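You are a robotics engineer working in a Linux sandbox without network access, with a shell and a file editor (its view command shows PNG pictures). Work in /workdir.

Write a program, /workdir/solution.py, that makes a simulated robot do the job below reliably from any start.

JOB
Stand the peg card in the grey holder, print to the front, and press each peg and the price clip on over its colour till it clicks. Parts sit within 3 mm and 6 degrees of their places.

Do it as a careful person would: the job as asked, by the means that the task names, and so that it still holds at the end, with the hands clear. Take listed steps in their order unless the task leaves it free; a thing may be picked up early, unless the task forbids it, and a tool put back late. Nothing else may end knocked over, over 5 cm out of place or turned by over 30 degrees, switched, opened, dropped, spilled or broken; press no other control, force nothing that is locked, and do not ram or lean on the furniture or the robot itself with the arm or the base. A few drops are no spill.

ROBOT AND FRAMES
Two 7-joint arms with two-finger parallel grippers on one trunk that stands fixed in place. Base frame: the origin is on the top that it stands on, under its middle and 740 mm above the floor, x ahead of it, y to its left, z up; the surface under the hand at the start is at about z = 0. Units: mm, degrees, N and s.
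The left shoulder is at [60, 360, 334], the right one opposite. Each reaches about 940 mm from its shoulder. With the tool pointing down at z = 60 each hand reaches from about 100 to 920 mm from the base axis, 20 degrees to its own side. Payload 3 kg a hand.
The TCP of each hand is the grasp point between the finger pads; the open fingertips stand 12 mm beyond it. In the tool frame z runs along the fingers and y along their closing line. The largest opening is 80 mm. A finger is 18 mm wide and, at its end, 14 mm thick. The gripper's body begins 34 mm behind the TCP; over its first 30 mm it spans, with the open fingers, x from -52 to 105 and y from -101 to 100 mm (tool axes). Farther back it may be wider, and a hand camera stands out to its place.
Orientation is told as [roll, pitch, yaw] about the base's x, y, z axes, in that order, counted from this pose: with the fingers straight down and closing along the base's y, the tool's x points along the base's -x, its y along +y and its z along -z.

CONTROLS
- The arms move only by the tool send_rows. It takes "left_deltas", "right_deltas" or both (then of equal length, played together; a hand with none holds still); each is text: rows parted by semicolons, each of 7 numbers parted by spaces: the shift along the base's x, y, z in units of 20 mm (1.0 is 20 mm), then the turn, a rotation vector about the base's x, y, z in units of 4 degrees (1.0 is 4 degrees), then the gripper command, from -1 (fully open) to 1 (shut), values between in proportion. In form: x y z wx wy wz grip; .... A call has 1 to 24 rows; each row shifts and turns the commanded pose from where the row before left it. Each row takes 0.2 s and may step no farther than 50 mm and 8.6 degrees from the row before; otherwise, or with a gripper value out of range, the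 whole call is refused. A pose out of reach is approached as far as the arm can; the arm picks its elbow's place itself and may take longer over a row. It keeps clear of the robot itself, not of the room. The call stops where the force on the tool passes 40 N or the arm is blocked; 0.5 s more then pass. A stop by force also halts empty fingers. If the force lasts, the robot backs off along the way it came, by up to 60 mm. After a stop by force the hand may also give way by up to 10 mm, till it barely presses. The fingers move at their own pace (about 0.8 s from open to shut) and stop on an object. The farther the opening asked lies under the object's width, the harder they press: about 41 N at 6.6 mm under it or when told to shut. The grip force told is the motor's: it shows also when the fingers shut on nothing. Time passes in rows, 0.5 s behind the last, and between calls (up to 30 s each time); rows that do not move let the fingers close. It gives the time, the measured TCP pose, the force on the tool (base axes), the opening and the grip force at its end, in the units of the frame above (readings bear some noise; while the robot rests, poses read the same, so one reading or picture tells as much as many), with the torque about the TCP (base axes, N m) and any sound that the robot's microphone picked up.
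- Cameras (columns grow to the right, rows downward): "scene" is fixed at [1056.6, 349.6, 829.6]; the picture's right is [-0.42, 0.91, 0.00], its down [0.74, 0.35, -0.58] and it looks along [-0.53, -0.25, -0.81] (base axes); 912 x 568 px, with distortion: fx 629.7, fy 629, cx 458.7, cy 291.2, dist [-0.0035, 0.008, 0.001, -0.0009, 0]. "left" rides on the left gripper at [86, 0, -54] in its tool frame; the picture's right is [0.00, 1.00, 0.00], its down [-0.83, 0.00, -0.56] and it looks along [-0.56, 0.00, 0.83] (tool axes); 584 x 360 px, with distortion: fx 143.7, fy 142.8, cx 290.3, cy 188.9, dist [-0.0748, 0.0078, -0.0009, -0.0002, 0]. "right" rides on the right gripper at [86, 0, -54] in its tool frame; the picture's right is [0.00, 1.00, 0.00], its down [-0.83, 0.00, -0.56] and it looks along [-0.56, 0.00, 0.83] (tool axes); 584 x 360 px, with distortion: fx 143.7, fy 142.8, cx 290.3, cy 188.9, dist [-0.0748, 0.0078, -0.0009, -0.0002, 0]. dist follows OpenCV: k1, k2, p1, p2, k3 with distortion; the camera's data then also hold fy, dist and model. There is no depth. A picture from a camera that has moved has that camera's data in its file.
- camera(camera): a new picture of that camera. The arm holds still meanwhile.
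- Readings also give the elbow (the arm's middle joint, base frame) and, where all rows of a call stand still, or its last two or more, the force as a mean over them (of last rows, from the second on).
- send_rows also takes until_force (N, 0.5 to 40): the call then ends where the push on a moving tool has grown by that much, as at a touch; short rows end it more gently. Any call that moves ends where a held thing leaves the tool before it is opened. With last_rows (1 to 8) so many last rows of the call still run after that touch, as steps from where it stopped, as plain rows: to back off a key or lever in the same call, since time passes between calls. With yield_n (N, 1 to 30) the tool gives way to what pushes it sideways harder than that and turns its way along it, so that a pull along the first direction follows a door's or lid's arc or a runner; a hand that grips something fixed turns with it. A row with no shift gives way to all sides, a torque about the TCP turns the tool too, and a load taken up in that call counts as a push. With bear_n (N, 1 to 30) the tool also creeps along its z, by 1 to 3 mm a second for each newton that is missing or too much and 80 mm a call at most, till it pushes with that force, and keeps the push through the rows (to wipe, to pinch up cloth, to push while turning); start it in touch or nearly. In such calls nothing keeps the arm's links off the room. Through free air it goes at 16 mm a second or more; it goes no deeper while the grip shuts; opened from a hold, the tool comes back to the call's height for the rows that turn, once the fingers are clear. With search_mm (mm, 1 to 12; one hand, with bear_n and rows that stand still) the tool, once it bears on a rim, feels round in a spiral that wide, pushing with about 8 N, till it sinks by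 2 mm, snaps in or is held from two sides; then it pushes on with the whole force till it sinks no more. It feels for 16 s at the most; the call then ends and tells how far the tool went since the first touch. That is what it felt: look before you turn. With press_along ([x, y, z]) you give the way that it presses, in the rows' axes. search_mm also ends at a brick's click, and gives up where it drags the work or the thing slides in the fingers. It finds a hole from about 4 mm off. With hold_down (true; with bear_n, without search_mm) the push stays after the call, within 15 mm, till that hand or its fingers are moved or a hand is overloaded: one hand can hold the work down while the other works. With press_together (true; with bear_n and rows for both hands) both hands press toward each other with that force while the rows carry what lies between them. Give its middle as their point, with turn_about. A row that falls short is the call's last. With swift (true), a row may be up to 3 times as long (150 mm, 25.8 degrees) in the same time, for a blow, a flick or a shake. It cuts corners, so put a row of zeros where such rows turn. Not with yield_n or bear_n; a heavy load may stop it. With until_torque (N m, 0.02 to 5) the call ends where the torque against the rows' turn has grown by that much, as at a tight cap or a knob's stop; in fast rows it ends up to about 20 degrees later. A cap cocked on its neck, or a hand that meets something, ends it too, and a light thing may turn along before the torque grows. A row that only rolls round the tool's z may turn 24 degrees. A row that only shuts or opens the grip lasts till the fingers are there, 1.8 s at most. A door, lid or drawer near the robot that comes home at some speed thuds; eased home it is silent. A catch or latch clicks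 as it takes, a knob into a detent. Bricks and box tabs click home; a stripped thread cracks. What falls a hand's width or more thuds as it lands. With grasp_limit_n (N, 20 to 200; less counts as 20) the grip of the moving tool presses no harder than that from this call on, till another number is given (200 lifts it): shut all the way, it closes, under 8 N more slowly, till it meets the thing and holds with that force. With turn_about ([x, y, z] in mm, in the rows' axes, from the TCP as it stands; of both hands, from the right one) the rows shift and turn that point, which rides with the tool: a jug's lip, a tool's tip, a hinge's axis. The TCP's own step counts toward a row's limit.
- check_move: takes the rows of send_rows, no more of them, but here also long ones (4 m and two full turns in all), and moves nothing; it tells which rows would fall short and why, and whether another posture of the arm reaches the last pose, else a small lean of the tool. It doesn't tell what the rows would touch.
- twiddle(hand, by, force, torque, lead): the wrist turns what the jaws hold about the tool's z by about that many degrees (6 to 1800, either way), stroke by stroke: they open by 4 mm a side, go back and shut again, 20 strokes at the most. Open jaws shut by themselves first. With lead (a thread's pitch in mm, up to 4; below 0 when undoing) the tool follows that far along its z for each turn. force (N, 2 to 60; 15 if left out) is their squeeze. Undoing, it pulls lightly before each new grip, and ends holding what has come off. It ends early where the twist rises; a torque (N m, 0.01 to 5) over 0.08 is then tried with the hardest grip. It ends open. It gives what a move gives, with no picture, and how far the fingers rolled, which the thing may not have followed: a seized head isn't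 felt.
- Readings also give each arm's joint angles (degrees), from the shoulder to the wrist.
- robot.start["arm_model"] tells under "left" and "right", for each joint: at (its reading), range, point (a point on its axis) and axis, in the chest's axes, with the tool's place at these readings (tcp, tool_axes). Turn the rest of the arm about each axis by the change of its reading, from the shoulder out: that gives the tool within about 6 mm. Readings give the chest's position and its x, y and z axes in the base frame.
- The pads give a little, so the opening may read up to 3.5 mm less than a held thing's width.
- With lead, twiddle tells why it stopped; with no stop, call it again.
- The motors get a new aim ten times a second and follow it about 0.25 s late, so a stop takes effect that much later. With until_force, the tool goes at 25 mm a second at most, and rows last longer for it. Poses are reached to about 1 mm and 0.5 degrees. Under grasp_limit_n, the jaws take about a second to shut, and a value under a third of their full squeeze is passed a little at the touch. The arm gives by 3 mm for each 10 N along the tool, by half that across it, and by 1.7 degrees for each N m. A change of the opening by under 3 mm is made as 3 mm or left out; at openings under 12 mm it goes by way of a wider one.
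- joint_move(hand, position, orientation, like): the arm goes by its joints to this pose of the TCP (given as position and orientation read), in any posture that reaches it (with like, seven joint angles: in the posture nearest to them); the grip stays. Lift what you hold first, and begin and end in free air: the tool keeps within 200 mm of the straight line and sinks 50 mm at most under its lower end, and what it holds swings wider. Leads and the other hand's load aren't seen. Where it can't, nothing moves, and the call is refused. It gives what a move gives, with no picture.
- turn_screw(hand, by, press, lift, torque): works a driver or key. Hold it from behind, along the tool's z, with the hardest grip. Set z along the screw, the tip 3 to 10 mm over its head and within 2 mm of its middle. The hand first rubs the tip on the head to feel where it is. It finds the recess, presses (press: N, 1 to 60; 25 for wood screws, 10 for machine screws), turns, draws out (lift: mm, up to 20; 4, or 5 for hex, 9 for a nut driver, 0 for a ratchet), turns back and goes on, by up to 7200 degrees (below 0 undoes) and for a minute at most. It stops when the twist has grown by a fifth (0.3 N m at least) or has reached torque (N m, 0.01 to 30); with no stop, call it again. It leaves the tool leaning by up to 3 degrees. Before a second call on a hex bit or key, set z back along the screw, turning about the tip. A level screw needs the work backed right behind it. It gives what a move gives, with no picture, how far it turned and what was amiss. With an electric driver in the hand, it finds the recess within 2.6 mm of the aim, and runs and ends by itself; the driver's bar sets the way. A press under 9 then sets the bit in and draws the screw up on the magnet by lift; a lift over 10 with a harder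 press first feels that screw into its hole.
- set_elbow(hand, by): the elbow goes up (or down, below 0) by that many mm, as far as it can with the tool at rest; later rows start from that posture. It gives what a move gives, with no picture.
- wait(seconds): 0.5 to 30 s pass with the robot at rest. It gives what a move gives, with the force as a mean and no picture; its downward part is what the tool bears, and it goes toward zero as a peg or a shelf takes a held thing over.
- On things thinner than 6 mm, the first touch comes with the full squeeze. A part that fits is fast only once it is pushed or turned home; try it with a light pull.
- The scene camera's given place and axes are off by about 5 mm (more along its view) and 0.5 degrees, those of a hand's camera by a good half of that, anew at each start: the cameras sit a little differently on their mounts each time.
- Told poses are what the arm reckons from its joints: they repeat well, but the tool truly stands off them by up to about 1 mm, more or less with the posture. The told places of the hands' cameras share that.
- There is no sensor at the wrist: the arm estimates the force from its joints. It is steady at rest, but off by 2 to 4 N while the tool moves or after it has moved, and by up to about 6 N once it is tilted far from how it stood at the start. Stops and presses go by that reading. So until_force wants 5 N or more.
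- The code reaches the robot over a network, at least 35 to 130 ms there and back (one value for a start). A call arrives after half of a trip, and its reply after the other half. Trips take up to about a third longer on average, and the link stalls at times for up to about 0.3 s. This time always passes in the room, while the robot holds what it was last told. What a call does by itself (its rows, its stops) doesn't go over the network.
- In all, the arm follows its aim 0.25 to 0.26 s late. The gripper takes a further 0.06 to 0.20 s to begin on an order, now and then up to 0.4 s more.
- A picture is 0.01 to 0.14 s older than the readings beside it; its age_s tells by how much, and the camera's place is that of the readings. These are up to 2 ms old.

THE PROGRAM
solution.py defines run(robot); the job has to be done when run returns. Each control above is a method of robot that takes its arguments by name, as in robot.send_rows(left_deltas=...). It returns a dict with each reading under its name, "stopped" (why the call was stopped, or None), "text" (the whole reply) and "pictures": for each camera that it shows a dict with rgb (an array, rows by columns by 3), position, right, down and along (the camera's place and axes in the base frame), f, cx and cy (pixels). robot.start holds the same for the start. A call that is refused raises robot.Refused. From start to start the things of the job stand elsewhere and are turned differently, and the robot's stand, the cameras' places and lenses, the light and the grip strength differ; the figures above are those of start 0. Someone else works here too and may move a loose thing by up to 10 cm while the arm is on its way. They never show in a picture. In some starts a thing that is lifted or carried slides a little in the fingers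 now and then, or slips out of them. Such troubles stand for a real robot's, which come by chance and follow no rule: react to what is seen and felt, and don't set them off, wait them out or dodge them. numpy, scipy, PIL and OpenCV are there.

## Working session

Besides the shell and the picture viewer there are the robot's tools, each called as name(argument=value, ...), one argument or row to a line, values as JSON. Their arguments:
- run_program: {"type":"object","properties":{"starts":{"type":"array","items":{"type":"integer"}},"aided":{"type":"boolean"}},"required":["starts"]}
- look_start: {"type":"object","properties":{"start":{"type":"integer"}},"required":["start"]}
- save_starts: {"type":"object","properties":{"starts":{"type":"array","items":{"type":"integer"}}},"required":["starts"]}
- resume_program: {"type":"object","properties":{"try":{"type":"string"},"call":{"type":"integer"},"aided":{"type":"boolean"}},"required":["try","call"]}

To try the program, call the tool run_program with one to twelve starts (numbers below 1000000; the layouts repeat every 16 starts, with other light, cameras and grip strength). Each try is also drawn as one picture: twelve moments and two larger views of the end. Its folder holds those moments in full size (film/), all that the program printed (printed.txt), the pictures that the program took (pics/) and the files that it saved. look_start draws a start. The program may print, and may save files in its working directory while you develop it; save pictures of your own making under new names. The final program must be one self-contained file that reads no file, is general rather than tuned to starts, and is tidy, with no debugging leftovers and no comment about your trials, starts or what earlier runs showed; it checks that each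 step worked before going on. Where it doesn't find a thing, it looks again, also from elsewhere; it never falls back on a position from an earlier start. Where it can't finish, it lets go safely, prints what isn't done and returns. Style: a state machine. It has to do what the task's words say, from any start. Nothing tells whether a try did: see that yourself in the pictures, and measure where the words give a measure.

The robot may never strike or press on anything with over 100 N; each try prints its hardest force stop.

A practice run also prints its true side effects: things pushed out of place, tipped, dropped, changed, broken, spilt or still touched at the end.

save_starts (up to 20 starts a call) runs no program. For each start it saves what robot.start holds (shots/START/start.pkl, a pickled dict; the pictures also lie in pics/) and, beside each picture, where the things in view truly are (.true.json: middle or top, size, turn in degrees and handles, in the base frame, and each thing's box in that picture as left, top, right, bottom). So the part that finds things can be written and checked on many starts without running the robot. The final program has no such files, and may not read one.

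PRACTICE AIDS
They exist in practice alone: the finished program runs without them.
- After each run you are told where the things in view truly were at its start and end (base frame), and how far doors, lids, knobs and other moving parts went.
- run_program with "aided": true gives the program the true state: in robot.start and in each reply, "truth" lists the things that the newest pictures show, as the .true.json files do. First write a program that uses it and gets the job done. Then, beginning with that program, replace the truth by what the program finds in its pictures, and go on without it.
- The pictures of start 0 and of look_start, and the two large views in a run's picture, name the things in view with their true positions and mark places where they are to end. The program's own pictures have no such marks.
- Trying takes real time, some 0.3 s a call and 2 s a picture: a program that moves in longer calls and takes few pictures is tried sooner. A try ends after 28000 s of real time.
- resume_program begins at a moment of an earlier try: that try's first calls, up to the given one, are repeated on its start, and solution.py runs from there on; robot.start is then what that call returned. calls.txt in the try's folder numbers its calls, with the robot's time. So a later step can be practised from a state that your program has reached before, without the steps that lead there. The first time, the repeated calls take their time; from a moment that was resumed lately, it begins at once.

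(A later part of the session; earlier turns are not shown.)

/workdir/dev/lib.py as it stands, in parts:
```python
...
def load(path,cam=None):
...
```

```bash
cd /workdir && ls -la . src dev runs && cat src/10_base.py src/20_shapes.py
```

```text
.:
total 40
drwxr-xr-x  8 agent agent 4096 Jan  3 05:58 .
drwxr-xr-x 22 root  root  4096 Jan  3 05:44 ..
drwxr-xr-x  2 agent agent 4096 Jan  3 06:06 dev
drwxr-xr-x  2 agent agent 4096 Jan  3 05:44 pics
drwxr-xr-x 15 agent agent 4096 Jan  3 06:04 runs
drwxr-xr-x 18 agent agent 4096 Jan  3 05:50 shots
-rw-r--r--  1 agent agent 5981 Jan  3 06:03 solution.py
drwxr-xr-x  2 agent agent 4096 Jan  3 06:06 src
drwxr-xr-x  3 agent agent 4096 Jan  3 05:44 start0

dev:
total 16896
drwxr-xr-x 2 agent agent    4096 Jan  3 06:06 .
drwxr-xr-x 8 agent agent    4096 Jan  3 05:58 ..
-rw-r--r-- 1 agent agent   22955 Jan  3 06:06 all.py
-rw-r--r-- 1 agent agent 1766805 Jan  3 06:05 c1.png
-rw-r--r-- 1 agent agent 1265444 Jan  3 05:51 c2.png
-rw-r--r-- 1 agent agent     219 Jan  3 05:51 crop.py
-rw-r--r-- 1 agent agent    5387 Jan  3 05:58 dims.py
-rw-r--r-- 1 agent agent    1304 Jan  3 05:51 e1.py
-rw-r--r-- 1 agent agent     913 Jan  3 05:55 e2.py
-rw-r--r-- 1 agent agent    1683 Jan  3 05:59 e3.py
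-rw-r--r-- 1 agent agent    2810 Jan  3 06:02 e4.py
-rw-r--r-- 1 agent agent    1929 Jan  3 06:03 e5.py
-rw-r--r-- 1 agent agent    2965 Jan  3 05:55 explib.py
-rw-r--r-- 1 agent agent 2377050 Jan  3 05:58 fit3.pkl
-rw-r--r-- 1 agent agent    5796 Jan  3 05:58 fitlib0.py
-rw-r--r-- 1 agent agent     820 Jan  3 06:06 lib.py
-rw-r--r-- 1 agent agent 2931378 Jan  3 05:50 m0.png
-rw-r--r-- 1 agent agent 2964235 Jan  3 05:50 m1.png
-rw-r--r-- 1 agent agent 2843655 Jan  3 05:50 m2.png
-rw-r--r-- 1 agent agent 3038872 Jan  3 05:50 m3.png
-rw-r--r-- 1 agent agent     330 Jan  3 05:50 mont.py
-rw-r--r-- 1 agent agent    1087 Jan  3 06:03 pol.py
-rw-r--r-- 1 agent agent    1520 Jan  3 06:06 t.py
-rw-r--r-- 1 agent agent     630 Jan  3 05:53 tile.py
-rw-r--r-- 1 agent agent    1232 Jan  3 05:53 vl.py

runs:
total 60
drwxr-xr-x 15 agent agent 4096 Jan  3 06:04 .
drwxr-xr-x  8 agent agent 4096 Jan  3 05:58 ..
drwxr-xr-x  4 agent agent 4096 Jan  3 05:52 002_start3
drwxr-xr-x  4 agent agent 4096 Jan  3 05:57 003_start3
drwxr-xr-x  4 agent agent 4096 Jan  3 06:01 004_start3
drwxr-xr-x  4 agent agent 4096 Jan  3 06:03 005_start0
drwxr-xr-x  4 agent agent 4096 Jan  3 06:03 005_start1
drwxr-xr-x  4 agent agent 4096 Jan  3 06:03 005_start2
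drwxr-xr-x  4 agent agent 4096 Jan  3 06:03 005_start4
drwxr-xr-x  4 agent agent 4096 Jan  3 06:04 006_start0
drwxr-xr-x  4 agent agent 4096 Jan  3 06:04 006_start1
drwxr-xr-x  4 agent agent 4096 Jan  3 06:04 006_start14
drwxr-xr-x  4 agent agent 4096 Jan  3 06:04 006_start2
drwxr-xr-x  4 agent agent 4096 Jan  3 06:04 006_start7
drwxr-xr-x  4 agent agent 4096 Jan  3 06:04 006_start8

src:
total 40
drwxr-xr-x 2 agent agent 4096 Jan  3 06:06 .
drwxr-xr-x 8 agent agent 4096 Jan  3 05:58 ..
-rw-r--r-- 1 agent agent 2057 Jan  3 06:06 10_base.py
-rw-r--r-- 1 agent agent 7244 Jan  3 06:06 20_shapes.py
-rw-r--r-- 1 agent agent 9319 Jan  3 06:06 30_pictures.py
-rw-r--r-- 1 agent agent 4335 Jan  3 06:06 40_survey.py
"""Stand the peg card in its holder, then press the pegs and the price clip on.

Units are mm, degrees and N. Poses are 4 x 4 matrices in the base frame. A hand's
frame lies at its TCP and equals the base's axes when the fingers point straight down
and close along y: its z runs back along the fingers, and the camera sits on its -x side.
A thing's frame lies at the middle of its foot, with x along the card or rail.
"""
import itertools
from dataclasses import dataclass
from functools import cached_property

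import cv2
import numpy as np
from scipy.spatial.transform import Rotation


# ---------------------------------------------------------------- poses

def pose(place=(0, 0, 0), yaw=0.0, pitch=0.0, roll=0.0):
    T = np.eye(4)
    T[:3, :3] = Rotation.from_euler('xyz', [roll, pitch, yaw], degrees=True).as_matrix()
    T[:3, 3] = place
    return T


def shift(x=0.0, y=0.0, z=0.0):
    T = np.eye(4)
    T[:3, 3] = x, y, z
    return T


def from_twist(twist):
    T = shift(*twist[:3])
    T[:3, :3] = Rotation.from_rotvec(twist[3:], degrees=True).as_matrix()
    return T


def to_twist(T):
    return np.r_[T[:3, 3], Rotation.from_matrix(T[:3, :3]).as_rotvec(degrees=True)]


def inverse(T):
    return np.linalg.inv(T)


def apply(T, points):
    return np.asarray(points) @ T[:3, :3].T + T[:3, 3]


def yaw_of(T):
    return np.degrees(np.arctan2(T[1, 0], T[0, 0]))


def wrap(angle, period=360):
    return (angle + period / 2) % period - period / 2


def distance(A, B):
    return np.linalg.norm(A[:3, 3] - B[:3, 3])


def unit(vectors):
    return vectors / (np.linalg.norm(vectors, axis=-1, keepdims=True) + 1e-9)


def ramp(value, zero, one):
    return np.clip((value - zero) / (one - zero), 0, 1)


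def box_points(box, step):
    """Points on the faces of a box that is given as three (low, high) pairs."""
    axes = [np.linspace(lo, hi, int(np.ceil(abs(hi - lo) / step)) + 1) for lo, hi in box]
    grid = np.stack(np.meshgrid(*axes), -1).reshape(-1, 3)
    return grid[np.isclose(grid[:, :, None], np.array(box)).any((1, 2))]


# ---------------------------------------------------------------- shapes of the things

PEG_COLOURS = ('red', 'yellow', 'green', 'blue')
CLIP_COLOUR = 'orange'
BAR_PLACES = [-133.9 + 21 * i for i in range(12)] + [128.0]
CARD_EDGE = 105.0       # height of the card's top edge between its teeth
HOLDER_FLOOR = 8.0
REST_FLOOR = 10.0
RAIL_FLOOR = 12.0

# Weights of red, green and blue whose sum drops when an edge is crossed outward.
TONES = {
    'red': (1, -1, 0), 'yellow': (.5, .5, -1), 'green': (-.8, 1, -.6), 'blue': (-1, 0, 1),
    'orange': (1, 0, -1), 'wood': (1, -1, 0), 'grey': (.5, -1, .5), 'light': (.3, .4, .3),
    'navy': (-.6, -.4, 0), 'red bar': (0, -.6, -.4), 'yellow bar': (0, 0, -1),
    'green bar': (-.5, 0, -.5), 'blue bar': (-.7, -.3, 0), 'orange bar': (0, -.2, -.8),
}


class Shape:
    """Convex solids, and points along the edges by which a camera can place them."""

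    def __init__(self, step):
        self.step = step
        self.lines, self.planes, self.boxes = [], [], []

    def edge(self, a, b, faces, outward, tone, outline=False):
        """An outline shows where just one of its two faces does; a mark where the first does."""
        self.lines.append((a, b, faces[0], faces[-1], outward, TONES[tone], [outline] * 3))

    def prism(self, span, profile, tone=None):
        """A convex (y, z) profile drawn out along x."""
        corners = np.c_[np.zeros(len(profile)), profile]
        following = np.roll(corners, -1, 0)
        normals = unit(np.cross(following - corners, (1, 0, 0)))
        normals *= np.sign(normals[0] @ (corners[0] - corners.mean(0)))
        ends = [(np.array([x, 0., 0.]), np.array([side, 0., 0.]))
                for x, side in zip(sorted(span), (-1, 1))]
        planes = [np.r_[n, -n @ p] for p, n in [*zip(corners, normals), *ends]]
        self.planes.append(planes + planes[:1] * (8 - len(planes)))
        self.boxes.append((sorted(span), *zip(corners.min(0)[1:], corners.max(0)[1:])))
        if tone is None:
            return
        for a, b, face, before in zip(corners, following, normals, np.roll(normals, 1, 0)):
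            self.edge(a + ends[0][0], a + ends[1][0], (before, face), before + face, tone, True)
            for x, end in ends:
                self.edge(a + x, b + x, (end, face), end + face, tone, True)

    def box(self, x, y, z, tone=None):
        self.prism(x, [(y[0], z[0]), (y[1], z[0]), (y[1], z[1]), (y[0], z[1])], tone)

    def finish(self):
        lines = np.array(self.lines, float)
        lengths = np.linalg.norm(lines[:, 1] - lines[:, 0], axis=1)
        counts = np.round(lengths / self.step - .2).astype(int)
        parts = np.concatenate([(np.arange(n) + .75) / (n + .5) for n in counts])
        a, b, self.face, self.other_face, self.outward, self.tone, outline = \
            np.repeat(lines, counts, 0).transpose(1, 0, 2)
        self.points = a + parts[:, None] * (b - a)
        self.tangent = unit(b - a)
        self.outline = outline[:, 0] > 0
        self.planes = np.array(self.planes)
        self.cloud = np.vstack([box_points(box, max(self.step, 6)) for box in self.boxes])
        self.bounds = np.c_[self.cloud.min(0), self.cloud.max(0)]
        return self


def card_shape(bar_colours):
    shape, y, front = Shape(7), -1.5, [(0, -1, 0)]
    for x, colour in zip(BAR_PLACES, bar_colours):
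        half, tone = 12.6 if colour == CLIP_COLOUR else 6.5, colour + ' bar'
        for side, z in ((-1, 55), (1, 103.2)):
            shape.edge((x + side * half, y, 57), (x + side * half, y, 101), front, (side, 0, 0), tone)
            shape.edge((x - half + 2, y, z), (x + half - 2, y, z), front, (0, 0, side), tone)
    for side, z in ((-1, 23.8), (1, 51.3)):
        shape.edge((-148, y, z), (148, y, z), front, (0, 0, side), 'navy')
    shape.box((-150, 150), (-1.5, 1.5), (0, CARD_EDGE), 'light')
    shape.box((-150, 150), (-1.5, 1.5), (CARD_EDGE, 110))
    return shape.finish()


def holder_shape():
    shape, top = Shape(5), 29.5
    shape.box((-161.4, 161.4), (-21.6, 21.6), (0, HOLDER_FLOOR), 'grey')
    for s in (-1, 1):
        shape.box((s * 161.4, s * 183.7), (-11.7, 11.7), (0, 3.2), 'grey')
        shape.box((-151, 151), (s * 4.1, s * 13.7), (HOLDER_FLOOR, top), 'grey')
        shape.box((s * 153.4, s * 159.9), (-13.7, 13.7), (HOLDER_FLOOR, top), 'grey')
        for y, seen_from, way in ((4.1, (0, 0, 1), -1), (13.7, (0, s * .93, .37), 1)):
            shape.edge((-150, s * y, top), (150, s * y, top), [seen_from], (0, s * way, 0), 'light')
        for x, seen_from, way in ((153.4, (-s * .7, 0, .7), -1), (159.9, (s, 0, 0), 1)):
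            shape.edge((s * x, -13, top), (s * x, 13, top), [seen_from], (s * way, 0, 0), 'light')
    return shape.finish()


def part_shape(colour):
    """A peg or, in its colour, the price clip: a head on two legs."""
    shape = Shape(3)
    if colour == CLIP_COLOUR:
        span, head = (-11.75, 11.75), [(5.2, 25), (5.1, 51.6)]
        leg = [(4.2, 0), (5.3, 0), (5.2, 25), (2, 25), (2, 6)]
    else:
        span, head = (-5.75, 5.75), [(7, 38.5), (8.15, 61.5), (6, 67.5)]
        leg = [(4.8, 0.4), (6.4, 0.4), (8.1, 27), (7, 38.5), (2, 38.5), (2, 8)]
    shape.prism(span, head + [(-y, z) for y, z in reversed(head)], colour)
    for side in (-1, 1):
        shape.prism(span, [(side * y, z) for y, z in leg], colour)
    return shape.finish()


def rail_shape(length):
    shape = Shape(6)
    shape.box((-length / 2, length / 2), (-26, 26), (0, RAIL_FLOOR), 'wood')
    shape.box((-length / 2 + 4, length / 2 - 4), (-1.2, 1.2), (RAIL_FLOOR, 30))
    return shape.finish()


def rest_shape():
    shape = Shape(6)
    shape.box((-100, 100), (-26, 26), (0, REST_FLOOR), 'wood')
    for x, y in itertools.product((-1, 1), repeat=2):
        shape.box((x * 56, x * 94), (y * 2, y * 16), (REST_FLOOR, 28))
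    return shape.finish()


def leaflet_shape():
    shape = Shape(10)
    shape.box((-210, 210), (0, 2), (0, 297), 'light')
    return shape.finish()


def hand_boxes(opening):
    """Boxes round the fingers, the body, the camera with its clamp, and the wrist."""
    inner = opening / 2
    fingers = [((-half, half), sorted((side * inner, side * (inner + thick))), z)
               for side in (-1, 1)
               for half, thick, z in ((9, 14, (-12, 9)), (10, 21, (9, 20)), (11, 28, (20, 34)))]
    return np.array(fingers + [((-32, 32), (-102, 102), (34, 100)), ((30, 53), (-25, 25), (34, 100)),
                               ((-107, -30), (-25, 25), (34, 115)), ((-55, 55), (-55, 55), (100, 250))])


class Thing:
    def __init__(self, name, shape, T, colour=None):
        self.name, self.shape, self.T, self.colour = name, shape, T, colour

    def first_hit(self, eye, points):
        """The share of the way from the eye to each point at which the thing is met."""
        back, planes = inverse(self.T), self.shape.planes
        eye, points = apply(back, eye), apply(back, points)
        rate = planes[..., :3] @ (points - eye).T
        rate[np.abs(rate) < 1e-9] = 1e-9
        share = -(planes[..., :3] @ eye + planes[..., 3])[..., None] / rate
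        enter = np.where(rate < 0, share, 0).max(1)
        leave = np.where(rate > 0, share, np.inf).min(1)
        return np.where(enter < leave, enter, np.inf).min(0)
```

```bash
cd /workdir && cat src/30_pictures.py src/40_survey.py
```

```text
# ---------------------------------------------------------------- pictures

TABLE_COLOUR = np.array([122., 148., 120.])     # each picture is balanced to make the top this
MOUNT_ERROR = np.array([3, 3, 4, .3, .3, .3])
POSE_ERROR = np.array([.3, .3, .3, .05, .05, .05])
ON_TABLE = (20, 20, 0, 0, 0, 10)                # play of a thing that stands on a known level


def told_pose(data):
    u, _, vt = np.linalg.svd(np.array([data['right'], data['down'], data['along']]).T)
    T = shift(*data['position'])
    T[:3, :3] = u @ vt
    return T


class Picture:
    """A picture with its lens. mount is the camera's error, shared by all its pictures."""

    def __init__(self, data, mount, hand=None, opening=0.0):
        self.data, self.mount, self.hand = data, mount, hand
        self.told = told_pose(data)
        self.slack = np.zeros(6)
        self.free = np.ones(data['rgb'].shape[:2], np.float32)
        if hand is not None:
            for box in hand_boxes(opening)[:7]:
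                outline = self.project(apply(hand, box_points(box + [-1, 1], 12)))
                cv2.fillConvexPoly(self.free, cv2.convexHull(outline.round().astype(np.int32)), 0)
        self.free = cv2.erode(self.free, np.ones((5, 5)), borderValue=0)
        self.rgb = data['rgb'].astype(np.float32)
        self.balance()

    def balance(self):
        pixels = self.project(box_points(((150, 900), (-390, 390), (0, 0)), 15))
        colours = self.read(self.rgb, pixels)[self.shows(pixels)]
        green = 1 - colours[:, ::2].mean(1) / (colours[:, 1] + 1)
        top = colours[(green > .09) & (green < .4)]
        if len(top) > 30:
            self.rgb *= (TABLE_COLOUR / np.median(top, 0)).astype(np.float32)

    @property
    def T(self):
        return self.told @ from_twist(self.mount + self.slack)

    def project(self, points):
        data, local = self.data, apply(inverse(self.T), points)
        depth = np.maximum(local[..., 2], .2 * np.hypot(local[..., 0], local[..., 1]) + 1e-6)
        x, y = local[..., 0] / depth, local[..., 1] / depth
        k1, k2, p1, p2, k3 = data.get('dist', np.zeros(5))
        r2 = x * x + y * y
        gain = 1 + r2 * (k1 + r2 * (k2 + r2 * k3))
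        u = data['f'] * (x * gain + 2 * p1 * x * y + p2 * (r2 + 2 * x * x))
        v = data.get('fy', data['f']) * (y * gain + p1 * (r2 + 2 * y * y) + 2 * p2 * x * y)
        return np.stack([u + data['cx'] - .5, v + data['cy'] - .5], -1)

    @staticmethod
    def read(image, pixels, method=cv2.INTER_LINEAR):
        grid = pixels.astype(np.float32).reshape(-1, pixels.shape[-2], 2)
        return cv2.remap(image, grid, None, method).reshape(pixels.shape[:-1] + image.shape[2:])

    def shows(self, pixels):
        return self.read(self.free, pixels) > .9

    @cached_property
    def colours(self):
        """For each colour's name, how much (0 to 1) each pixel is of that colour."""
        h, s, v = cv2.split(cv2.cvtColor(self.rgb / 255, cv2.COLOR_RGB2HSV))
        green = 1 - self.rgb[..., ::2].mean(2) / (self.rgb[..., 1] + 1)

        def hue(middle, half, soft):
            return ramp(np.abs(wrap(h - middle)), half + soft, half - soft)

        vivid = ramp(s * v, .45, .56)
        return {
            'red': hue(2, 15, 3) * ramp(s, .35, .5),
            'yellow': hue(54, 13, 2) * ramp(s, .45, .6),
            'green': hue(125, 35, 10) * ramp(s, .33, .47),
            'blue': hue(215, 20, 6) * ramp(s, .3, .45),
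            'orange': hue(27, 9, 2) * np.maximum(vivid, ramp(s, .86, .94) * ramp(v, .35, .45)),
            'wood': hue(33, 11, 4) * ramp(s, .28, .42) * (1 - vivid),
            'grey': ramp(green, .13, .07) * ramp(s, .35, .22) * ramp(v, .58, .48),
            'white': ramp(green, .13, .08) * ramp(s, .32, .22) * ramp(v, .45, .6),
            'table': hue(118, 35, 10) * ramp(green, .09, .13) * ramp(s, .47, .33),
        }

    def edges(self, thing, others, reach):
        """Where the thing's edges truly lie, up to reach mm from where its pose puts them.

        Gives the edge points, how their pixels change across the edge as they move,
        the offsets found in pixels, the pixels searched, and a weight for each.
        """
        shape, R, eye = thing.shape, thing.T[:3, :3], self.T[:3, 3]
        points = apply(thing.T, shape.points)
        view = unit(eye - points)
        facing, other = np.sum(shape.face @ R.T * view, 1), np.sum(shape.other_face @ R.T * view, 1)
        keep = np.where(shape.outline, facing * other < 0, facing > .15)
        keep = np.flatnonzero(keep & self.shows(self.project(points)))
        points, tangent = points[keep], shape.tangent[keep] @ R.T
        out = unit(np.cross(tangent, view[keep]))
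        out *= np.sign(np.sum(out * (shape.outward[keep] @ R.T), 1))[:, None]
        nearly = 1 - 1 / np.linalg.norm(eye - points, axis=1)
        seen = thing.first_hit(eye, points) > nearly
        seen &= ~shape.outline[keep] | np.isinf(thing.first_hit(eye, points + .7 * out))
        for cover, side in itertools.product(others, (-1.5, 1.5)):
            if cover is not thing:
                seen &= cover.first_hit(eye, points + side * out) > nearly
        if seen.sum() < 3:
            return None
        points, tangent, out, tone = points[seen], tangent[seen], out[seen], shape.tone[keep][seen]

        pixels, *moved = self.project(points + np.r_[np.zeros((1, 3)), np.eye(3) / 10][:, None])
        rates = np.stack(moved - pixels, -1) * 10
        along = np.einsum('nij,nj->ni', rates, tangent)
        density, along = np.linalg.norm(along, axis=1) * shape.step, unit(along)
        across = along[:, ::-1] * [1, -1]
        scale = np.einsum('ni,nij,nj->n', across, rates, out)
        across *= np.sign(scale)[:, None]
        searched = np.clip(reach * np.abs(scale), 1.5, 12)
        steps = np.linspace(-1, 1, 25)
        offsets = searched[:, None] * steps
        drop = 0
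        for side, aside in itertools.product((-1, 1), (-1, 0, 1)):
            at = (pixels + aside * along)[:, None] + (offsets + .8 * side)[..., None] * across[:, None]
            drop = drop - side / 3 * np.einsum('nkc,nc->nk', self.read(self.rgb, at, cv2.INTER_CUBIC), tone)
        drop *= self.shows(pixels[:, None] + offsets[..., None] * across[:, None])
        peak = (drop[:, 1:-1] >= drop[:, :-2]) & (drop[:, 1:-1] > drop[:, 2:])
        score = np.where(peak, drop[:, 1:-1] * np.exp(-.7 * steps[1:-1] ** 2), 0)
        rows, best = np.arange(len(score)), score.argmax(1) + 1
        before, top, after = (drop[rows, best + k] for k in (-1, 0, 1))
        between = (before - after) / np.minimum(before - 2 * top + after, -1e-6) / 2
        found = score.max(1) > 4
        offset = np.where(found, offsets[rows, best] + between * searched / 12, searched)
        weight = found * top ** 2 / (top ** 2 + 15 ** 2) * np.minimum(1, density / 2.5)
        return points, np.einsum('ni,nij->nj', across, rates), offset, searched, weight


def twist_rates(T, points, gradient):
    local = gradient @ T[:3, :3]
    return np.hstack([local, np.radians(np.cross(apply(inverse(T), points), local))])


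def fit(pictures, play, others=(), reaches=(6, 4, 2.5, 1.5, 1.5), calibrate=False):
    """Move things until their edges lie on those in the pictures.

    play tells for each thing how far it may shift along and turn about its own axes.
    With calibrate, the mount of the camera that took the pictures is corrected too.
    Gives for each thing the share of its visible edge points that found their edge.
    """
    things = list(play)
    others = {*others, *things}
    first = [thing.T for thing in things]
    spread = [*play.values(), MOUNT_ERROR * calibrate] + [POSE_ERROR * (len(pictures) > 1)] * len(pictures)
    stiffness = np.maximum(np.concatenate(spread), 1e-4) ** -2.
    for reach in reaches:
        state = np.concatenate([to_twist(inverse(T) @ thing.T) for T, thing in zip(first, things)]
                               + [pictures[0].mount * calibrate] + [p.slack for p in pictures])
        normal, right = np.diag(stiffness), -stiffness * state
        hits = {thing: [] for thing in things}
        for (i, thing), (k, picture) in itertools.product(enumerate(things), enumerate(pictures)):
            found = picture.edges(thing, others, reach)
            if found is None:
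                continue
            points, gradient, offset, searched, weight = found
            hits[thing].extend((np.abs(offset) < 1) & (weight > 0))
            camera = -twist_rates(picture.T, points, gradient)
            rates = np.hstack([twist_rates(thing.T, points, gradient), camera, camera])
            columns = (6 * np.array([[i], [len(things)], [len(things) + 1 + k]]) + np.arange(6)).ravel()
            weight = 4 * weight / (1 + (offset / (.3 * searched)) ** 2)
            normal[np.ix_(columns, columns)] += rates.T @ (rates * weight[:, None])
            right[columns] += rates.T @ (weight * offset)
        steps = np.linalg.solve(normal, right).reshape(-1, 6)
        for thing, step in zip(things, steps):
            thing.T = thing.T @ from_twist(step)
        pictures[0].mount += steps[len(things)] * calibrate
        for picture, step in zip(pictures, steps[len(things) + 1:]):
            picture.slack += step
    return {thing: np.sum(found) / max(len(found), 8) for thing, found in hits.items()}


# ---------------------------------------------------------------- finding the things

def probes(colour, xs, ys, z, weight):
    return [(colour, x, y, z, weight / (len(xs) * len(ys))) for x in xs for y in ys]


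def spread(half, count):
    return np.linspace(-half, half, count)


def plinth_probes(colour, half_length, half_width, z, count):
    """A low block of one colour with bare table round it."""
    xs = spread(half_length - 6, count)
    return (probes(colour, xs, spread(half_width - 6, 2), z, .7)
            + probes('table', xs, spread(half_width + 14, 2), 0, .3)
            + probes(colour, xs, spread(half_width + 14, 2), z, -.4)
            + probes(colour, spread(half_length + 8, 2), spread(half_width - 6, 2), z, -.2))


LEAFLET_SLOPE = 27.0
HOLDER_PROBES = plinth_probes('grey', 162, 20, 10, 12)
CARD_PROBES = (probes('blue', spread(142, 12), [0], REST_FLOOR + 37, .35)
               + probes('white', spread(130, 2), [0], REST_FLOOR + 14, .15)
               + probes(CLIP_COLOUR, BAR_PLACES[-1] + spread(6, 3), [0], REST_FLOOR + 68, .15)
               + probes(CLIP_COLOUR, BAR_PLACES[-1] + spread(6, 3), [0], REST_FLOOR + 94, .15)
               + [probe for colour in PEG_COLOURS for z in (68, 94)
                  for probe in probes(colour, BAR_PLACES[:-1], [0], REST_FLOOR + z, .2)])
LEAFLET_PROBES = (probes('table', spread(190, 6), [-18], 0, .25)
                  + [probe for z in (14, 80, 160) for y in [z * np.tan(np.radians(LEAFLET_SLOPE))]
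                     for probe in probes('white', spread(198, 7), [y], z, .25)
                     + probes('white', spread(225, 2), [y], z, -.1)])


class Plan:
    """Maps of the table on which several pictures vote for a colour at a height."""

    CELL = 3.0
    CORNER = np.array([30., -510.])
    SIZE = (340, 350)

    def __init__(self, pictures):
        self.pictures, self.pixels, self.layers = pictures, {}, {}
        self.cells = self.CORNER + self.CELL * np.indices(self.SIZE)[::-1].transpose(1, 2, 0)

    def layer(self, colour, z):
        if z not in self.pixels:
            points = np.dstack([self.cells, np.full(self.SIZE, z)])
            self.pixels[z] = [picture.project(points) for picture in self.pictures]
        if (colour, z) not in self.layers:
            votes = voters = 0
            for picture, pixels in zip(self.pictures, self.pixels[z]):
                shown = picture.shows(pixels)
                votes = votes + shown * picture.read(picture.colours[colour], pixels)
                voters = voters + shown
            self.layers[colour, z] = (votes / np.maximum(voters, 2)).astype(np.float32)
        return self.layers[colour, z]

    def near(self, thing, margin):
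        """The cells within a margin of the ground that a thing covers."""
        outline = (apply(thing.T, thing.shape.cloud)[:, :2] - self.CORNER) / self.CELL
        outside = np.ones(self.SIZE, np.uint8)
        cv2.fillConvexPoly(outside, cv2.convexHull(outline.round().astype(np.int32)), 0)
        return cv2.distanceTransform(outside, cv2.DIST_L2, 5) * self.CELL <= margin

    def search(self, pattern, yaws, least, count=1, apart=0.0, barred=None):
        """The best poses on the table for a pattern of probes, each with its score."""
        pad = int(max(np.hypot(x, y) for _, x, y, _, _ in pattern) / self.CELL) + 2
        padded = {(colour, z): np.pad(self.layer(colour, z), pad) for colour, _, _, z, _ in pattern}
        best, best_yaw = np.full(self.SIZE, -1, np.float32), np.zeros(self.SIZE)
        for yaw in yaws:
            score, turn = np.zeros(self.SIZE, np.float32), pose(yaw=yaw)[:2, :2]
            for colour, x, y, z, weight in pattern:
                i, j = pad + np.round(turn @ (x, y) / self.CELL).astype(int)
                score += np.float32(weight) * padded[colour, z][j:j + self.SIZE[0], i:i + self.SIZE[1]]
            best_yaw[score > best] = yaw
            best = np.maximum(best, score)
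        if barred is not None:
            best[barred] = -1
        found = []
        while len(found) < count and best.max() > least:
            cell = np.unravel_index(best.argmax(), self.SIZE)
            found.append((pose((*self.cells[cell], 0), best_yaw[cell]), float(best[cell])))
            best[np.linalg.norm(self.cells - self.cells[cell], axis=2) <= apart] = -1
        return found
```

```bash
cd /workdir && cat dev/lib.py dev/t.py dev/explib.py dev/pol.py dev/e5.py dev/tile.py dev/crop.py dev/vl.py; nproc; free -g
```

```text
import glob,pickle,sys,time
exec(compile(''.join(open(f).read() for f in sorted(glob.glob('/workdir/src/[1-8]*.py'))),'/workdir/dev/all.py','exec'))
open('/workdir/dev/all.py','w').write(''.join(open(f).read() for f in sorted(glob.glob('/workdir/src/[1-8]*.py'))))
np.set_printoptions(suppress=True,precision=2,linewidth=200)
def load(path,cam=None):
    L=pickle.load(open(path,'rb')); M={}; out=[]
    for p in L:
        c=p['cam']; m=M.setdefault(c,np.zeros(6))
        if c=='scene': P=Picture(p,m)
        else:
            r=p['read']; P=Picture(p,m,pose(r[c+'_position'],*r[c+'_orientation'][::-1]),r[c+'_gripper_width'])
        P.cam=c; out.append(P)
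    return out
def truths(pics):
    T={}
    for p in pics:
        for t in p.data['truth']: T[(t['name'],tuple(t['centre']))]=t
    return list(T.values())
from lib import *
for f in sorted(glob.glob('../runs/006*'))+['../runs/005_start4']:
    allp=load(f+'/log.pkl'); pics=allp[:4]; tr=truths(allp); t0=time.time(); P=Plan(pics)
    def rep(n,res):
        s=''
        for T,sc in res:
            c=[t for t in tr if t['name']==n]
            if c:
                t=min(c,key=lambda t:np.hypot(*(T[:2,3]-t['centre'][:2]))); d=np.hypot(*(T[:2,3]-t['centre'][:2])); s+=' %.2f(%d,%d)'%(sc,d,wrap(yaw_of(T)-t['yaw'],180) if 'peg' !=n[-3:] else 0)
            else: s+=' %.2f%s'%(sc,np.r_[T[:2,3],yaw_of(T)].round().astype(int).tolist())
        return n[:6]+s+' |'
    o=rep('holder',P.search(HOLDER_PROBES,range(-90,90,2),.1,2,150))
    cr=P.search(CARD_PROBES,range(0,360,2),.1,2,100); o+=rep('peg card',cr)
    o+=rep('leaflet',[(T@shift(y=96),s) for T,s in P.search(LEAFLET_PROBES,range(0,360,3),.1,2,200)])
    card=Thing('c',card_shape(PEG_COLOURS*3+('orange',)),cr[0][0]); bar=P.near(card,20)
    o+=rep('rail',P.search(plinth_probes('wood',110,26,12,8),range(-90,90,3),.1,3,120,bar))
    o+=rep('price clip',P.search(plinth_probes('wood',30,26,12,3),range(-90,90,5),.1,2,60,bar))+'\n    '
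    o+=rep('price clip',P.search([p for z in(30,45,59) for p in probes('orange',spread(8,3),[0],z,1/3)]+probes('orange',spread(8,3),spread(12,2),62,-.3),range(-90,90,10),.1,2,30,bar))
    for c in PEG_COLOURS:
        o+=rep(c+' peg',P.search([p for z in(52,64,75) for p in probes(c,spread(3,3),spread(3,3),z,1/3)],[0],.1,4,20,bar))
    print(f[-7:],'%.1fs'%(time.time()-t0),o)
import numpy as np, pickle, time, os
from scipy.spatial.transform import Rotation as Rot
R0=np.diag([-1.,1,-1])
def tool_R(rpy): return Rot.from_euler('xyz',rpy,degrees=True).as_matrix()@R0
class X:
    def __init__(s,robot):
        s.r=robot; s.last=robot.start; s.grip={'left':-1,'right':-1}; s.log=[]; s.n=0; s.quiet=False
        s.cmd={h:s.pose(h) for h in s.grip}
        for h in s.grip:
            if robot.start[h+'_gripper_force']>5: s.grip[h]=1
            else: s.grip[h]=float(np.clip(1-robot.start[h+'_gripper_width']/40,-1,1))
    def pose(s,h): return np.array(s.last[h+'_position']),tool_R(s.last[h+'_orientation'])
    def rows(s,h,p,rpy=None,step=40,ast=8,grip=None):
        p0,Ra=s.cmd[h]; Rb=Ra if rpy is None else tool_R(rpy)
        d=np.array(p)-p0; w=Rot.from_matrix(Rb@Ra.T).as_rotvec(degrees=True)
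        n=int(max(1,np.ceil(np.linalg.norm(d)/step),np.ceil(np.linalg.norm(w)/ast)))
        if grip is not None: s.grip[h]=grip
        return [list(d/n/20)+list(w/n/4)+[s.grip[h]]]*n
    def txt(s,rows): return '; '.join(' '.join('%.4f'%v for v in r) for r in rows)
    def send(s,h,rows,tag='',**k):
        for i in range(0,len(rows),24):
            t=time.time()
            r=s.r.send_rows(**{h+'_deltas':s.txt(rows[i:i+24])},**k); s.last=r
            if not s.quiet or r['stopped']: s.show(h,tag,time.time()-t)
            p,R=s.cmd[h]
            for q in rows[i:i+24]:
                p=p+np.array(q[:3])*20; R=Rot.from_rotvec(np.array(q[3:6])*4,degrees=True).as_matrix()@R
            s.cmd[h]=(p,R)
            if r['stopped'] or 'bear_n' in k or 'yield_n' in k: s.cmd[h]=s.pose(h)
            if r['stopped']: break
        return r
    def show(s,h,tag='',dt=0):
        r=s.last
        ex={k:v for k,v in r.items() if not k.startswith(('left_','right_','chest','stopped','left joints','right joints')) and k not in('text','pictures','truth','time_s','stopped')}
        print(tag,'t=%.1f'%r['time_s'],h[0],r[h+'_position'],r[h+'_orientation'],'F',r[h+'_ft_force'],'T',r[h+'_wrist_torque'],'w',r[h+'_gripper_width'],r[h+'_gripper_force'],(r['stopped'] or '')[:150],ex or '','(%.1fs)'%dt)
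    def go(s,h,p,rpy=None,step=40,grip=None,tag='',ast=8,**k):
        return s.send(h,s.rows(h,p,rpy,step,ast,grip=grip),tag=tag or 'go%s'%np.round(p,1).tolist(),**k)
    def by(s,h,d,step=40,tag='',**k):
        return s.go(h,s.cmd[h][0]+d,None,step,tag=tag or 'by%s'%np.round(d,1).tolist(),**k)
    def setgrip(s,h,g,n=1,**k):
        s.grip[h]=g
        return s.send(h,[[0]*6+[g]]*n,tag='grip%.2f'%g,**k)
    def pic(s,c,name=''):
        t=time.time()
        r=s.r.camera(camera=c)
        p=dict(r['pictures'][c]); p['name']=name; p['cam']=c; p['truth']=r.get('truth')
        p['read']={k:v for k,v in s.last.items() if k.startswith(('left','right'))}
        s.log.append(p); s.lastpic=r
        return r
    def save(s): pickle.dump(s.log,open('log.pkl','wb'))
def find(tr,name): return [t for t in tr if t['name']==name]
SH={'left':np.array([60,360.]),'right':np.array([60,-360.])}; SD={'left':1,'right':-1}
def polar(h,p):
    d=np.array(p[:2])-SH[h]; return np.degrees(np.arctan2(d[1],d[0])),np.hypot(*d)
def unw(h,az,yaw):
    c=az-SD[h]*45; return c+(yaw-c+180)%360-180
def path(h,a,b,n=None):
    qa=np.array([*polar(h,a),a[2],0,a[4]]); qb=np.array([*polar(h,b),b[2],0,b[4]])
    qa[3]=unw(h,qa[0],a[3]); qb[3]=unw(h,qb[0],b[3]); d=qb-qa
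    if n is None: n=int(max(1,np.ceil(np.linalg.norm([np.radians(d[0])*max(qa[1],qb[1]),d[1],d[2]])/47),np.ceil(np.hypot(d[3],d[4])/8)))
    out=[]
    for k in range(1,n+1):
        q=qa+d*k/n; out.append((np.r_[SH[h]+q[1]*np.array([np.cos(np.radians(q[0])),np.sin(np.radians(q[0]))]),q[2]],tool_R([0,q[4],q[3]])))
    return out
def rows(x,h,ps):
    p,R=x.pose(h); out=[]
    for q,S in ps:
        out.append(list((q-p)/20)+list(Rot.from_matrix(S@R.T).as_rotvec(degrees=True)/4)+[x.grip[h]]); p,R=q,S
    return out
def cur(x,h): o=x.last[h+'_orientation']; return [*x.last[h+'_position'],o[2],o[1]]
def mv(x,h,b): return x.send(h,rows(x,h,path(h,cur(x,h),b)))
import re
def run(robot):
    x=X(robot); x.quiet=True
    h=max(SD,key=lambda k:abs(robot.start[k+'_position'][1])); o=[k for k in SD if k!=h][0]; s=SD[h]
    c=cur(x,o); mv(x,o,[c[0],c[1],420,0,0]); mv(x,o,[420,-s*340,450,0,0])
    for b in [[330,s*150,310,0,0],[400,s*130,310,-s*70,0],[620,s*150,310,-s*110,0],[700,s*130,310,-s*180,0]]:
        mv(x,h,b); r=x.pic(h)
    x.pic('scene')
    T={}
    for p in x.log:
        for t in p['truth']: T[(t['name'],tuple(t['centre']))]=t
    pegs=sorted([t for t in T.values() if t['name'].endswith(' peg')],key=lambda t:polar(h,t['centre'])[1])
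    out=open('probe.txt','w')
    def test(k,t,leans):
        p=np.array(t['centre'][:2]); g=p+[110,-s*50]
        for flip in(0,180):
            res=[]
            for ln in leans:
                yaw=(t['yaw']+90)%180-90+flip; z=t['foot_top_z'][1]-8
                ga=[*g,200,yaw,ln]; a=[*p,160,yaw,ln]; b=[*p,z,yaw,ln]
                r=robot.check_move(**{k+'_deltas':x.txt(rows(x,k,path(k,cur(x,k),ga,18)+path(k,ga,a,3)+path(k,a,b,3)))})
                tx=r['text']; m=re.search(r'short: row (.*?) \(row \d+: (.*?); short by ([\d.]+)',tx)
                res.append('%d:'%ln+('OK' if 'every row' in tx else '%s %s %s'%(m[1].replace(' ',''),m[2][-9:],m[3])))
            print(k[0],t['name'][:5],t['centre'][:2],'r%d'%polar(h,t['centre'])[1],'yaw',yaw,' | '.join(res),file=out)
    az=polar(h,pegs[0]['centre'])[0]; pa=np.clip(az+s*180,-150,150)
    mv(x,h,[450,s*360,480,0,0])
    mv(x,h,[*(SH[h]+450*np.array([np.cos(np.radians(pa)),np.sin(np.radians(pa))])),480,pa,0]); print(az,pa,x.last[h+'_joint angles'],x.last[h+'_position'],file=out)
    mv(x,o,[500,s*60,450,0,0]); mv(x,o,[500,s*60,310,0,0]); x.pic(o); mv(x,o,[500,s*100,310,s*180,0]); x.pic(o); mv(x,o,[500,s*100,310,s*90,0]); x.pic(o)
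    for t in pegs[:3]:
        if polar(h,t['centre'])[1]<300: test(o,t,(0,-12,12,-24,24))
    x.pic('scene'); x.save(); out.close()
import cv2, sys, numpy as np, os
# tile.py out cols scale files...
out,cols,k=sys.argv[1],int(sys.argv[2]),float(sys.argv[3])
ims=[]
for f in sys.argv[4:]:
    im=cv2.resize(cv2.imread(f),None,fx=k,fy=k,interpolation=cv2.INTER_CUBIC if k>1 else cv2.INTER_AREA)
    cv2.putText(im,os.path.basename(f),(5,im.shape[0]-6),0,.5,(0,0,255),1); ims.append(im)
H=max(i.shape[0] for i in ims); W=max(i.shape[1] for i in ims)
ims=[cv2.copyMakeBorder(i,0,H-i.shape[0],0,W-i.shape[1],0) for i in ims]
while len(ims)%cols: ims.append(np.zeros_like(ims[0]))
cv2.imwrite(out,np.vstack([np.hstack(ims[i:i+cols]) for i in range(0,len(ims),cols)]))
import cv2, sys
f,x0,y0,x1,y1,k=sys.argv[1],*map(int,sys.argv[2:7])
im=cv2.imread(f)[y0:y1,x0:x1]
cv2.imwrite(sys.argv[7] if len(sys.argv)>7 else 'dev/c.png',cv2.resize(im,None,fx=k,fy=k,interpolation=cv2.INTER_CUBIC))
import numpy as np, cv2, pickle
from scipy.spatial.transform import Rotation as Rot
def proj(p,X):
    R=np.array([p['right'],p['down'],p['along']]); c=(X-p['position'])@R.T
    z=np.maximum(c[...,2],1e-3); x=c[...,0]/z; y=c[...,1]/z; r2=np.minimum(x*x+y*y,30)
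    k1,k2,p1,p2,k3=p['dist']; g=1+r2*(k1+r2*(k2+r2*k3))
    return np.stack([p['f']*(x*g+2*p1*x*y+p2*(r2+2*x*x))+p['cx'],p['fy']*(y*g+p1*(r2+2*y*y)+2*p2*x*y)+p['cy']],-1)
def ortho(p,o,u,v,ur,vr,res):
    a=np.arange(ur[0],ur[1],res); b=np.arange(vr[1],vr[0],-res)
    X=np.array(o,float)+a[None,:,None]*np.array(u)+b[:,None,None]*np.array(v)
    m=proj(p,X).astype(np.float32)
    return cv2.remap(np.ascontiguousarray(p['rgb'][...,::-1]),m[...,0],m[...,1],cv2.INTER_CUBIC)
def ticks(im,ur,vr,res,st=10,lab=50):
    for a in range(int(np.ceil(ur[0]/st))*st,int(ur[1]),st):
        x=int(round((a-ur[0])/res)); cv2.line(im,(x,0),(x,8 if a%lab else 14),(0,0,255),1)
        if a%lab==0: cv2.putText(im,str(a),(x-8,26),0,.4,(0,0,255),1)
    for b in range(int(np.ceil(vr[0]/st))*st,int(vr[1]),st):
        y=int(round((vr[1]-b)/res)); cv2.line(im,(0,y),(8 if b%lab else 14,y),(0,0,255),1)
        if b%lab==0: cv2.putText(im,str(b),(16,y+4),0,.4,(0,0,255),1)
    return im
2
               total        used        free      shared  buff/cache   available
Mem:               3           0           3           0           0           3
Swap:              0           0           0
```

View /workdir/start0/pics/000_scene.png

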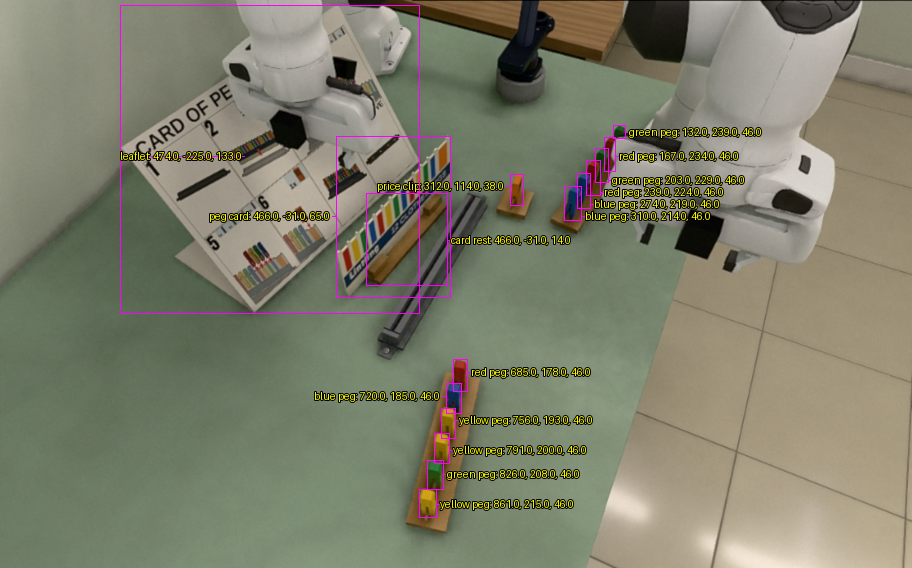

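```bash
cd /workdir && ls runs/006_start1 runs/006_start1/pics runs/004_start3/pics shots/1 shots/1/pics && python - <<'E'
import json,glob
for s in range(16):
    T={}
    for f in glob.glob(f'shots/{s}/pics/*.true.json'):
        d=json.load(open(f))
        d=d if isinstance(d,list) else d.get('things',d)
        for t in d: T[(t['name'],tuple(t['centre']))]=t
    print(s,' | '.join('%s %s y%s'%(t['name'][:7],[int(v) for v in t['centre'][:2]],int(t['yaw'])) for t in T.values() if not t['name'].endswith(' peg')))
E
```

```text
runs/004_start3/pics:
000_left.json
000_left.png
000_right.json
000_right.png
000_scene.json
000_scene.png
004_right.json
004_right.png
006_right.json
006_right.png
008_right.json
008_right.png
011_right.json
011_right.png
013_right.json
013_right.png
014_scene.json
014_scene.png
020_right.json
020_right.png
024_right.json
024_right.png
034_right.json
034_right.png
058_right.json
058_right.png
062_right.json
062_right.png
072_right.json
072_right.png
076_right.json
076_right.png
080_right.json
080_right.png
090_right.json
090_right.png
094_right.json
094_right.png
098_right.json
098_right.png
100_right.json
100_right.png

runs/006_start1:
calls.txt
film
film.png
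log.pkl
pics
printed.txt
probe.txt
solution.py

runs/006_start1/pics:
000_left.json
000_left.png
000_right.json
000_right.png
000_scene.json
000_scene.png
004_right.json
004_right.png
007_right.json
007_right.png
009_right.json
009_right.png
012_right.json
012_right.png
013_scene.json
013_scene.png
020_left.json
020_left.png
023_left.json
023_left.png
025_left.json
025_left.png
057_scene.json
057_scene.png

shots/1:
pics
start.pkl

shots/1/pics:
000_left.json
000_left.png
000_left.true.json
000_right.json
000_right.png
000_right.true.json
000_scene.json
000_scene.png
000_scene.true.json
0 peg car [466, -31] y173 | price c [312, 114] y-174 | leaflet [474, -225] y169 | card re [466, -31] y173
1 peg car [526, 59] y5 | price c [826, 39] y4 | leaflet [575, 236] y-7 | card re [526, 59] y5
2 peg car [482, -21] y0 | price c [706, -105] y26 | clip ra [706, -105] y26 | leaflet [508, 187] y10
3 peg car [466, -2] y10 | price c [812, -3] y32 | card re [466, -2] y10 | leaflet [517, 276] y20
4 peg car [569, 50] y2 | price c [732, -13] y-19 | leaflet [583, 253] y-12 | card re [569, 50] y2
5 peg car [577, 29] y6 | price c [732, -129] y-28 | card re [577, 29] y6 | leaflet [536, 201] y2
6 peg car [476, 40] y1 | price c [754, 18] y-10 | peg rai [312, -262] y-4 | card re [476, 40] y1
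7 peg car [587, 38] y1 | price c [755, -95] y-7 | leaflet [508, 210] y-8 | card re [587, 38] y1 | peg rai [672, -198] y6
8 peg car [578, 8] y-1 | price c [788, 6] y-28 | leaflet [391, 170] y-5 | card re [578, 8] y-1
9 peg car [445, 74] y2 | price c [704, 13] y-15 | leaflet [536, 273] y-4 | clip ra [704, 13] y-15
10 peg car [391, 23] y-5 | price c [667, 46] y34 | clip ra [667, 46] y34 | leaflet [434, 249] y4
11 peg car [531, 67] y-18 | price c [741, -49] y18 | peg rai [343, -140] y-17 | leaflet [615, 289] y-2
12 peg car [446, 35] y-5 | price c [679, -57] y15 | card re [446, 35] y-5 | clip ra [679, -57] y15
13 peg car [496, 48] y-4 | price c [767, 30] y-15 | leaflet [531, 279] y-19 | card re [496, 48] y-4
14 peg car [600, -18] y-176 | price c [229, 78] y171 | card re [600, -18] y-176 | leaflet [373, -209] y173
15 peg car [443, 58] y-20 | price c [788, 43] y27 | card re [443, 58] y-20 | clip ra [788, 43] y27
```

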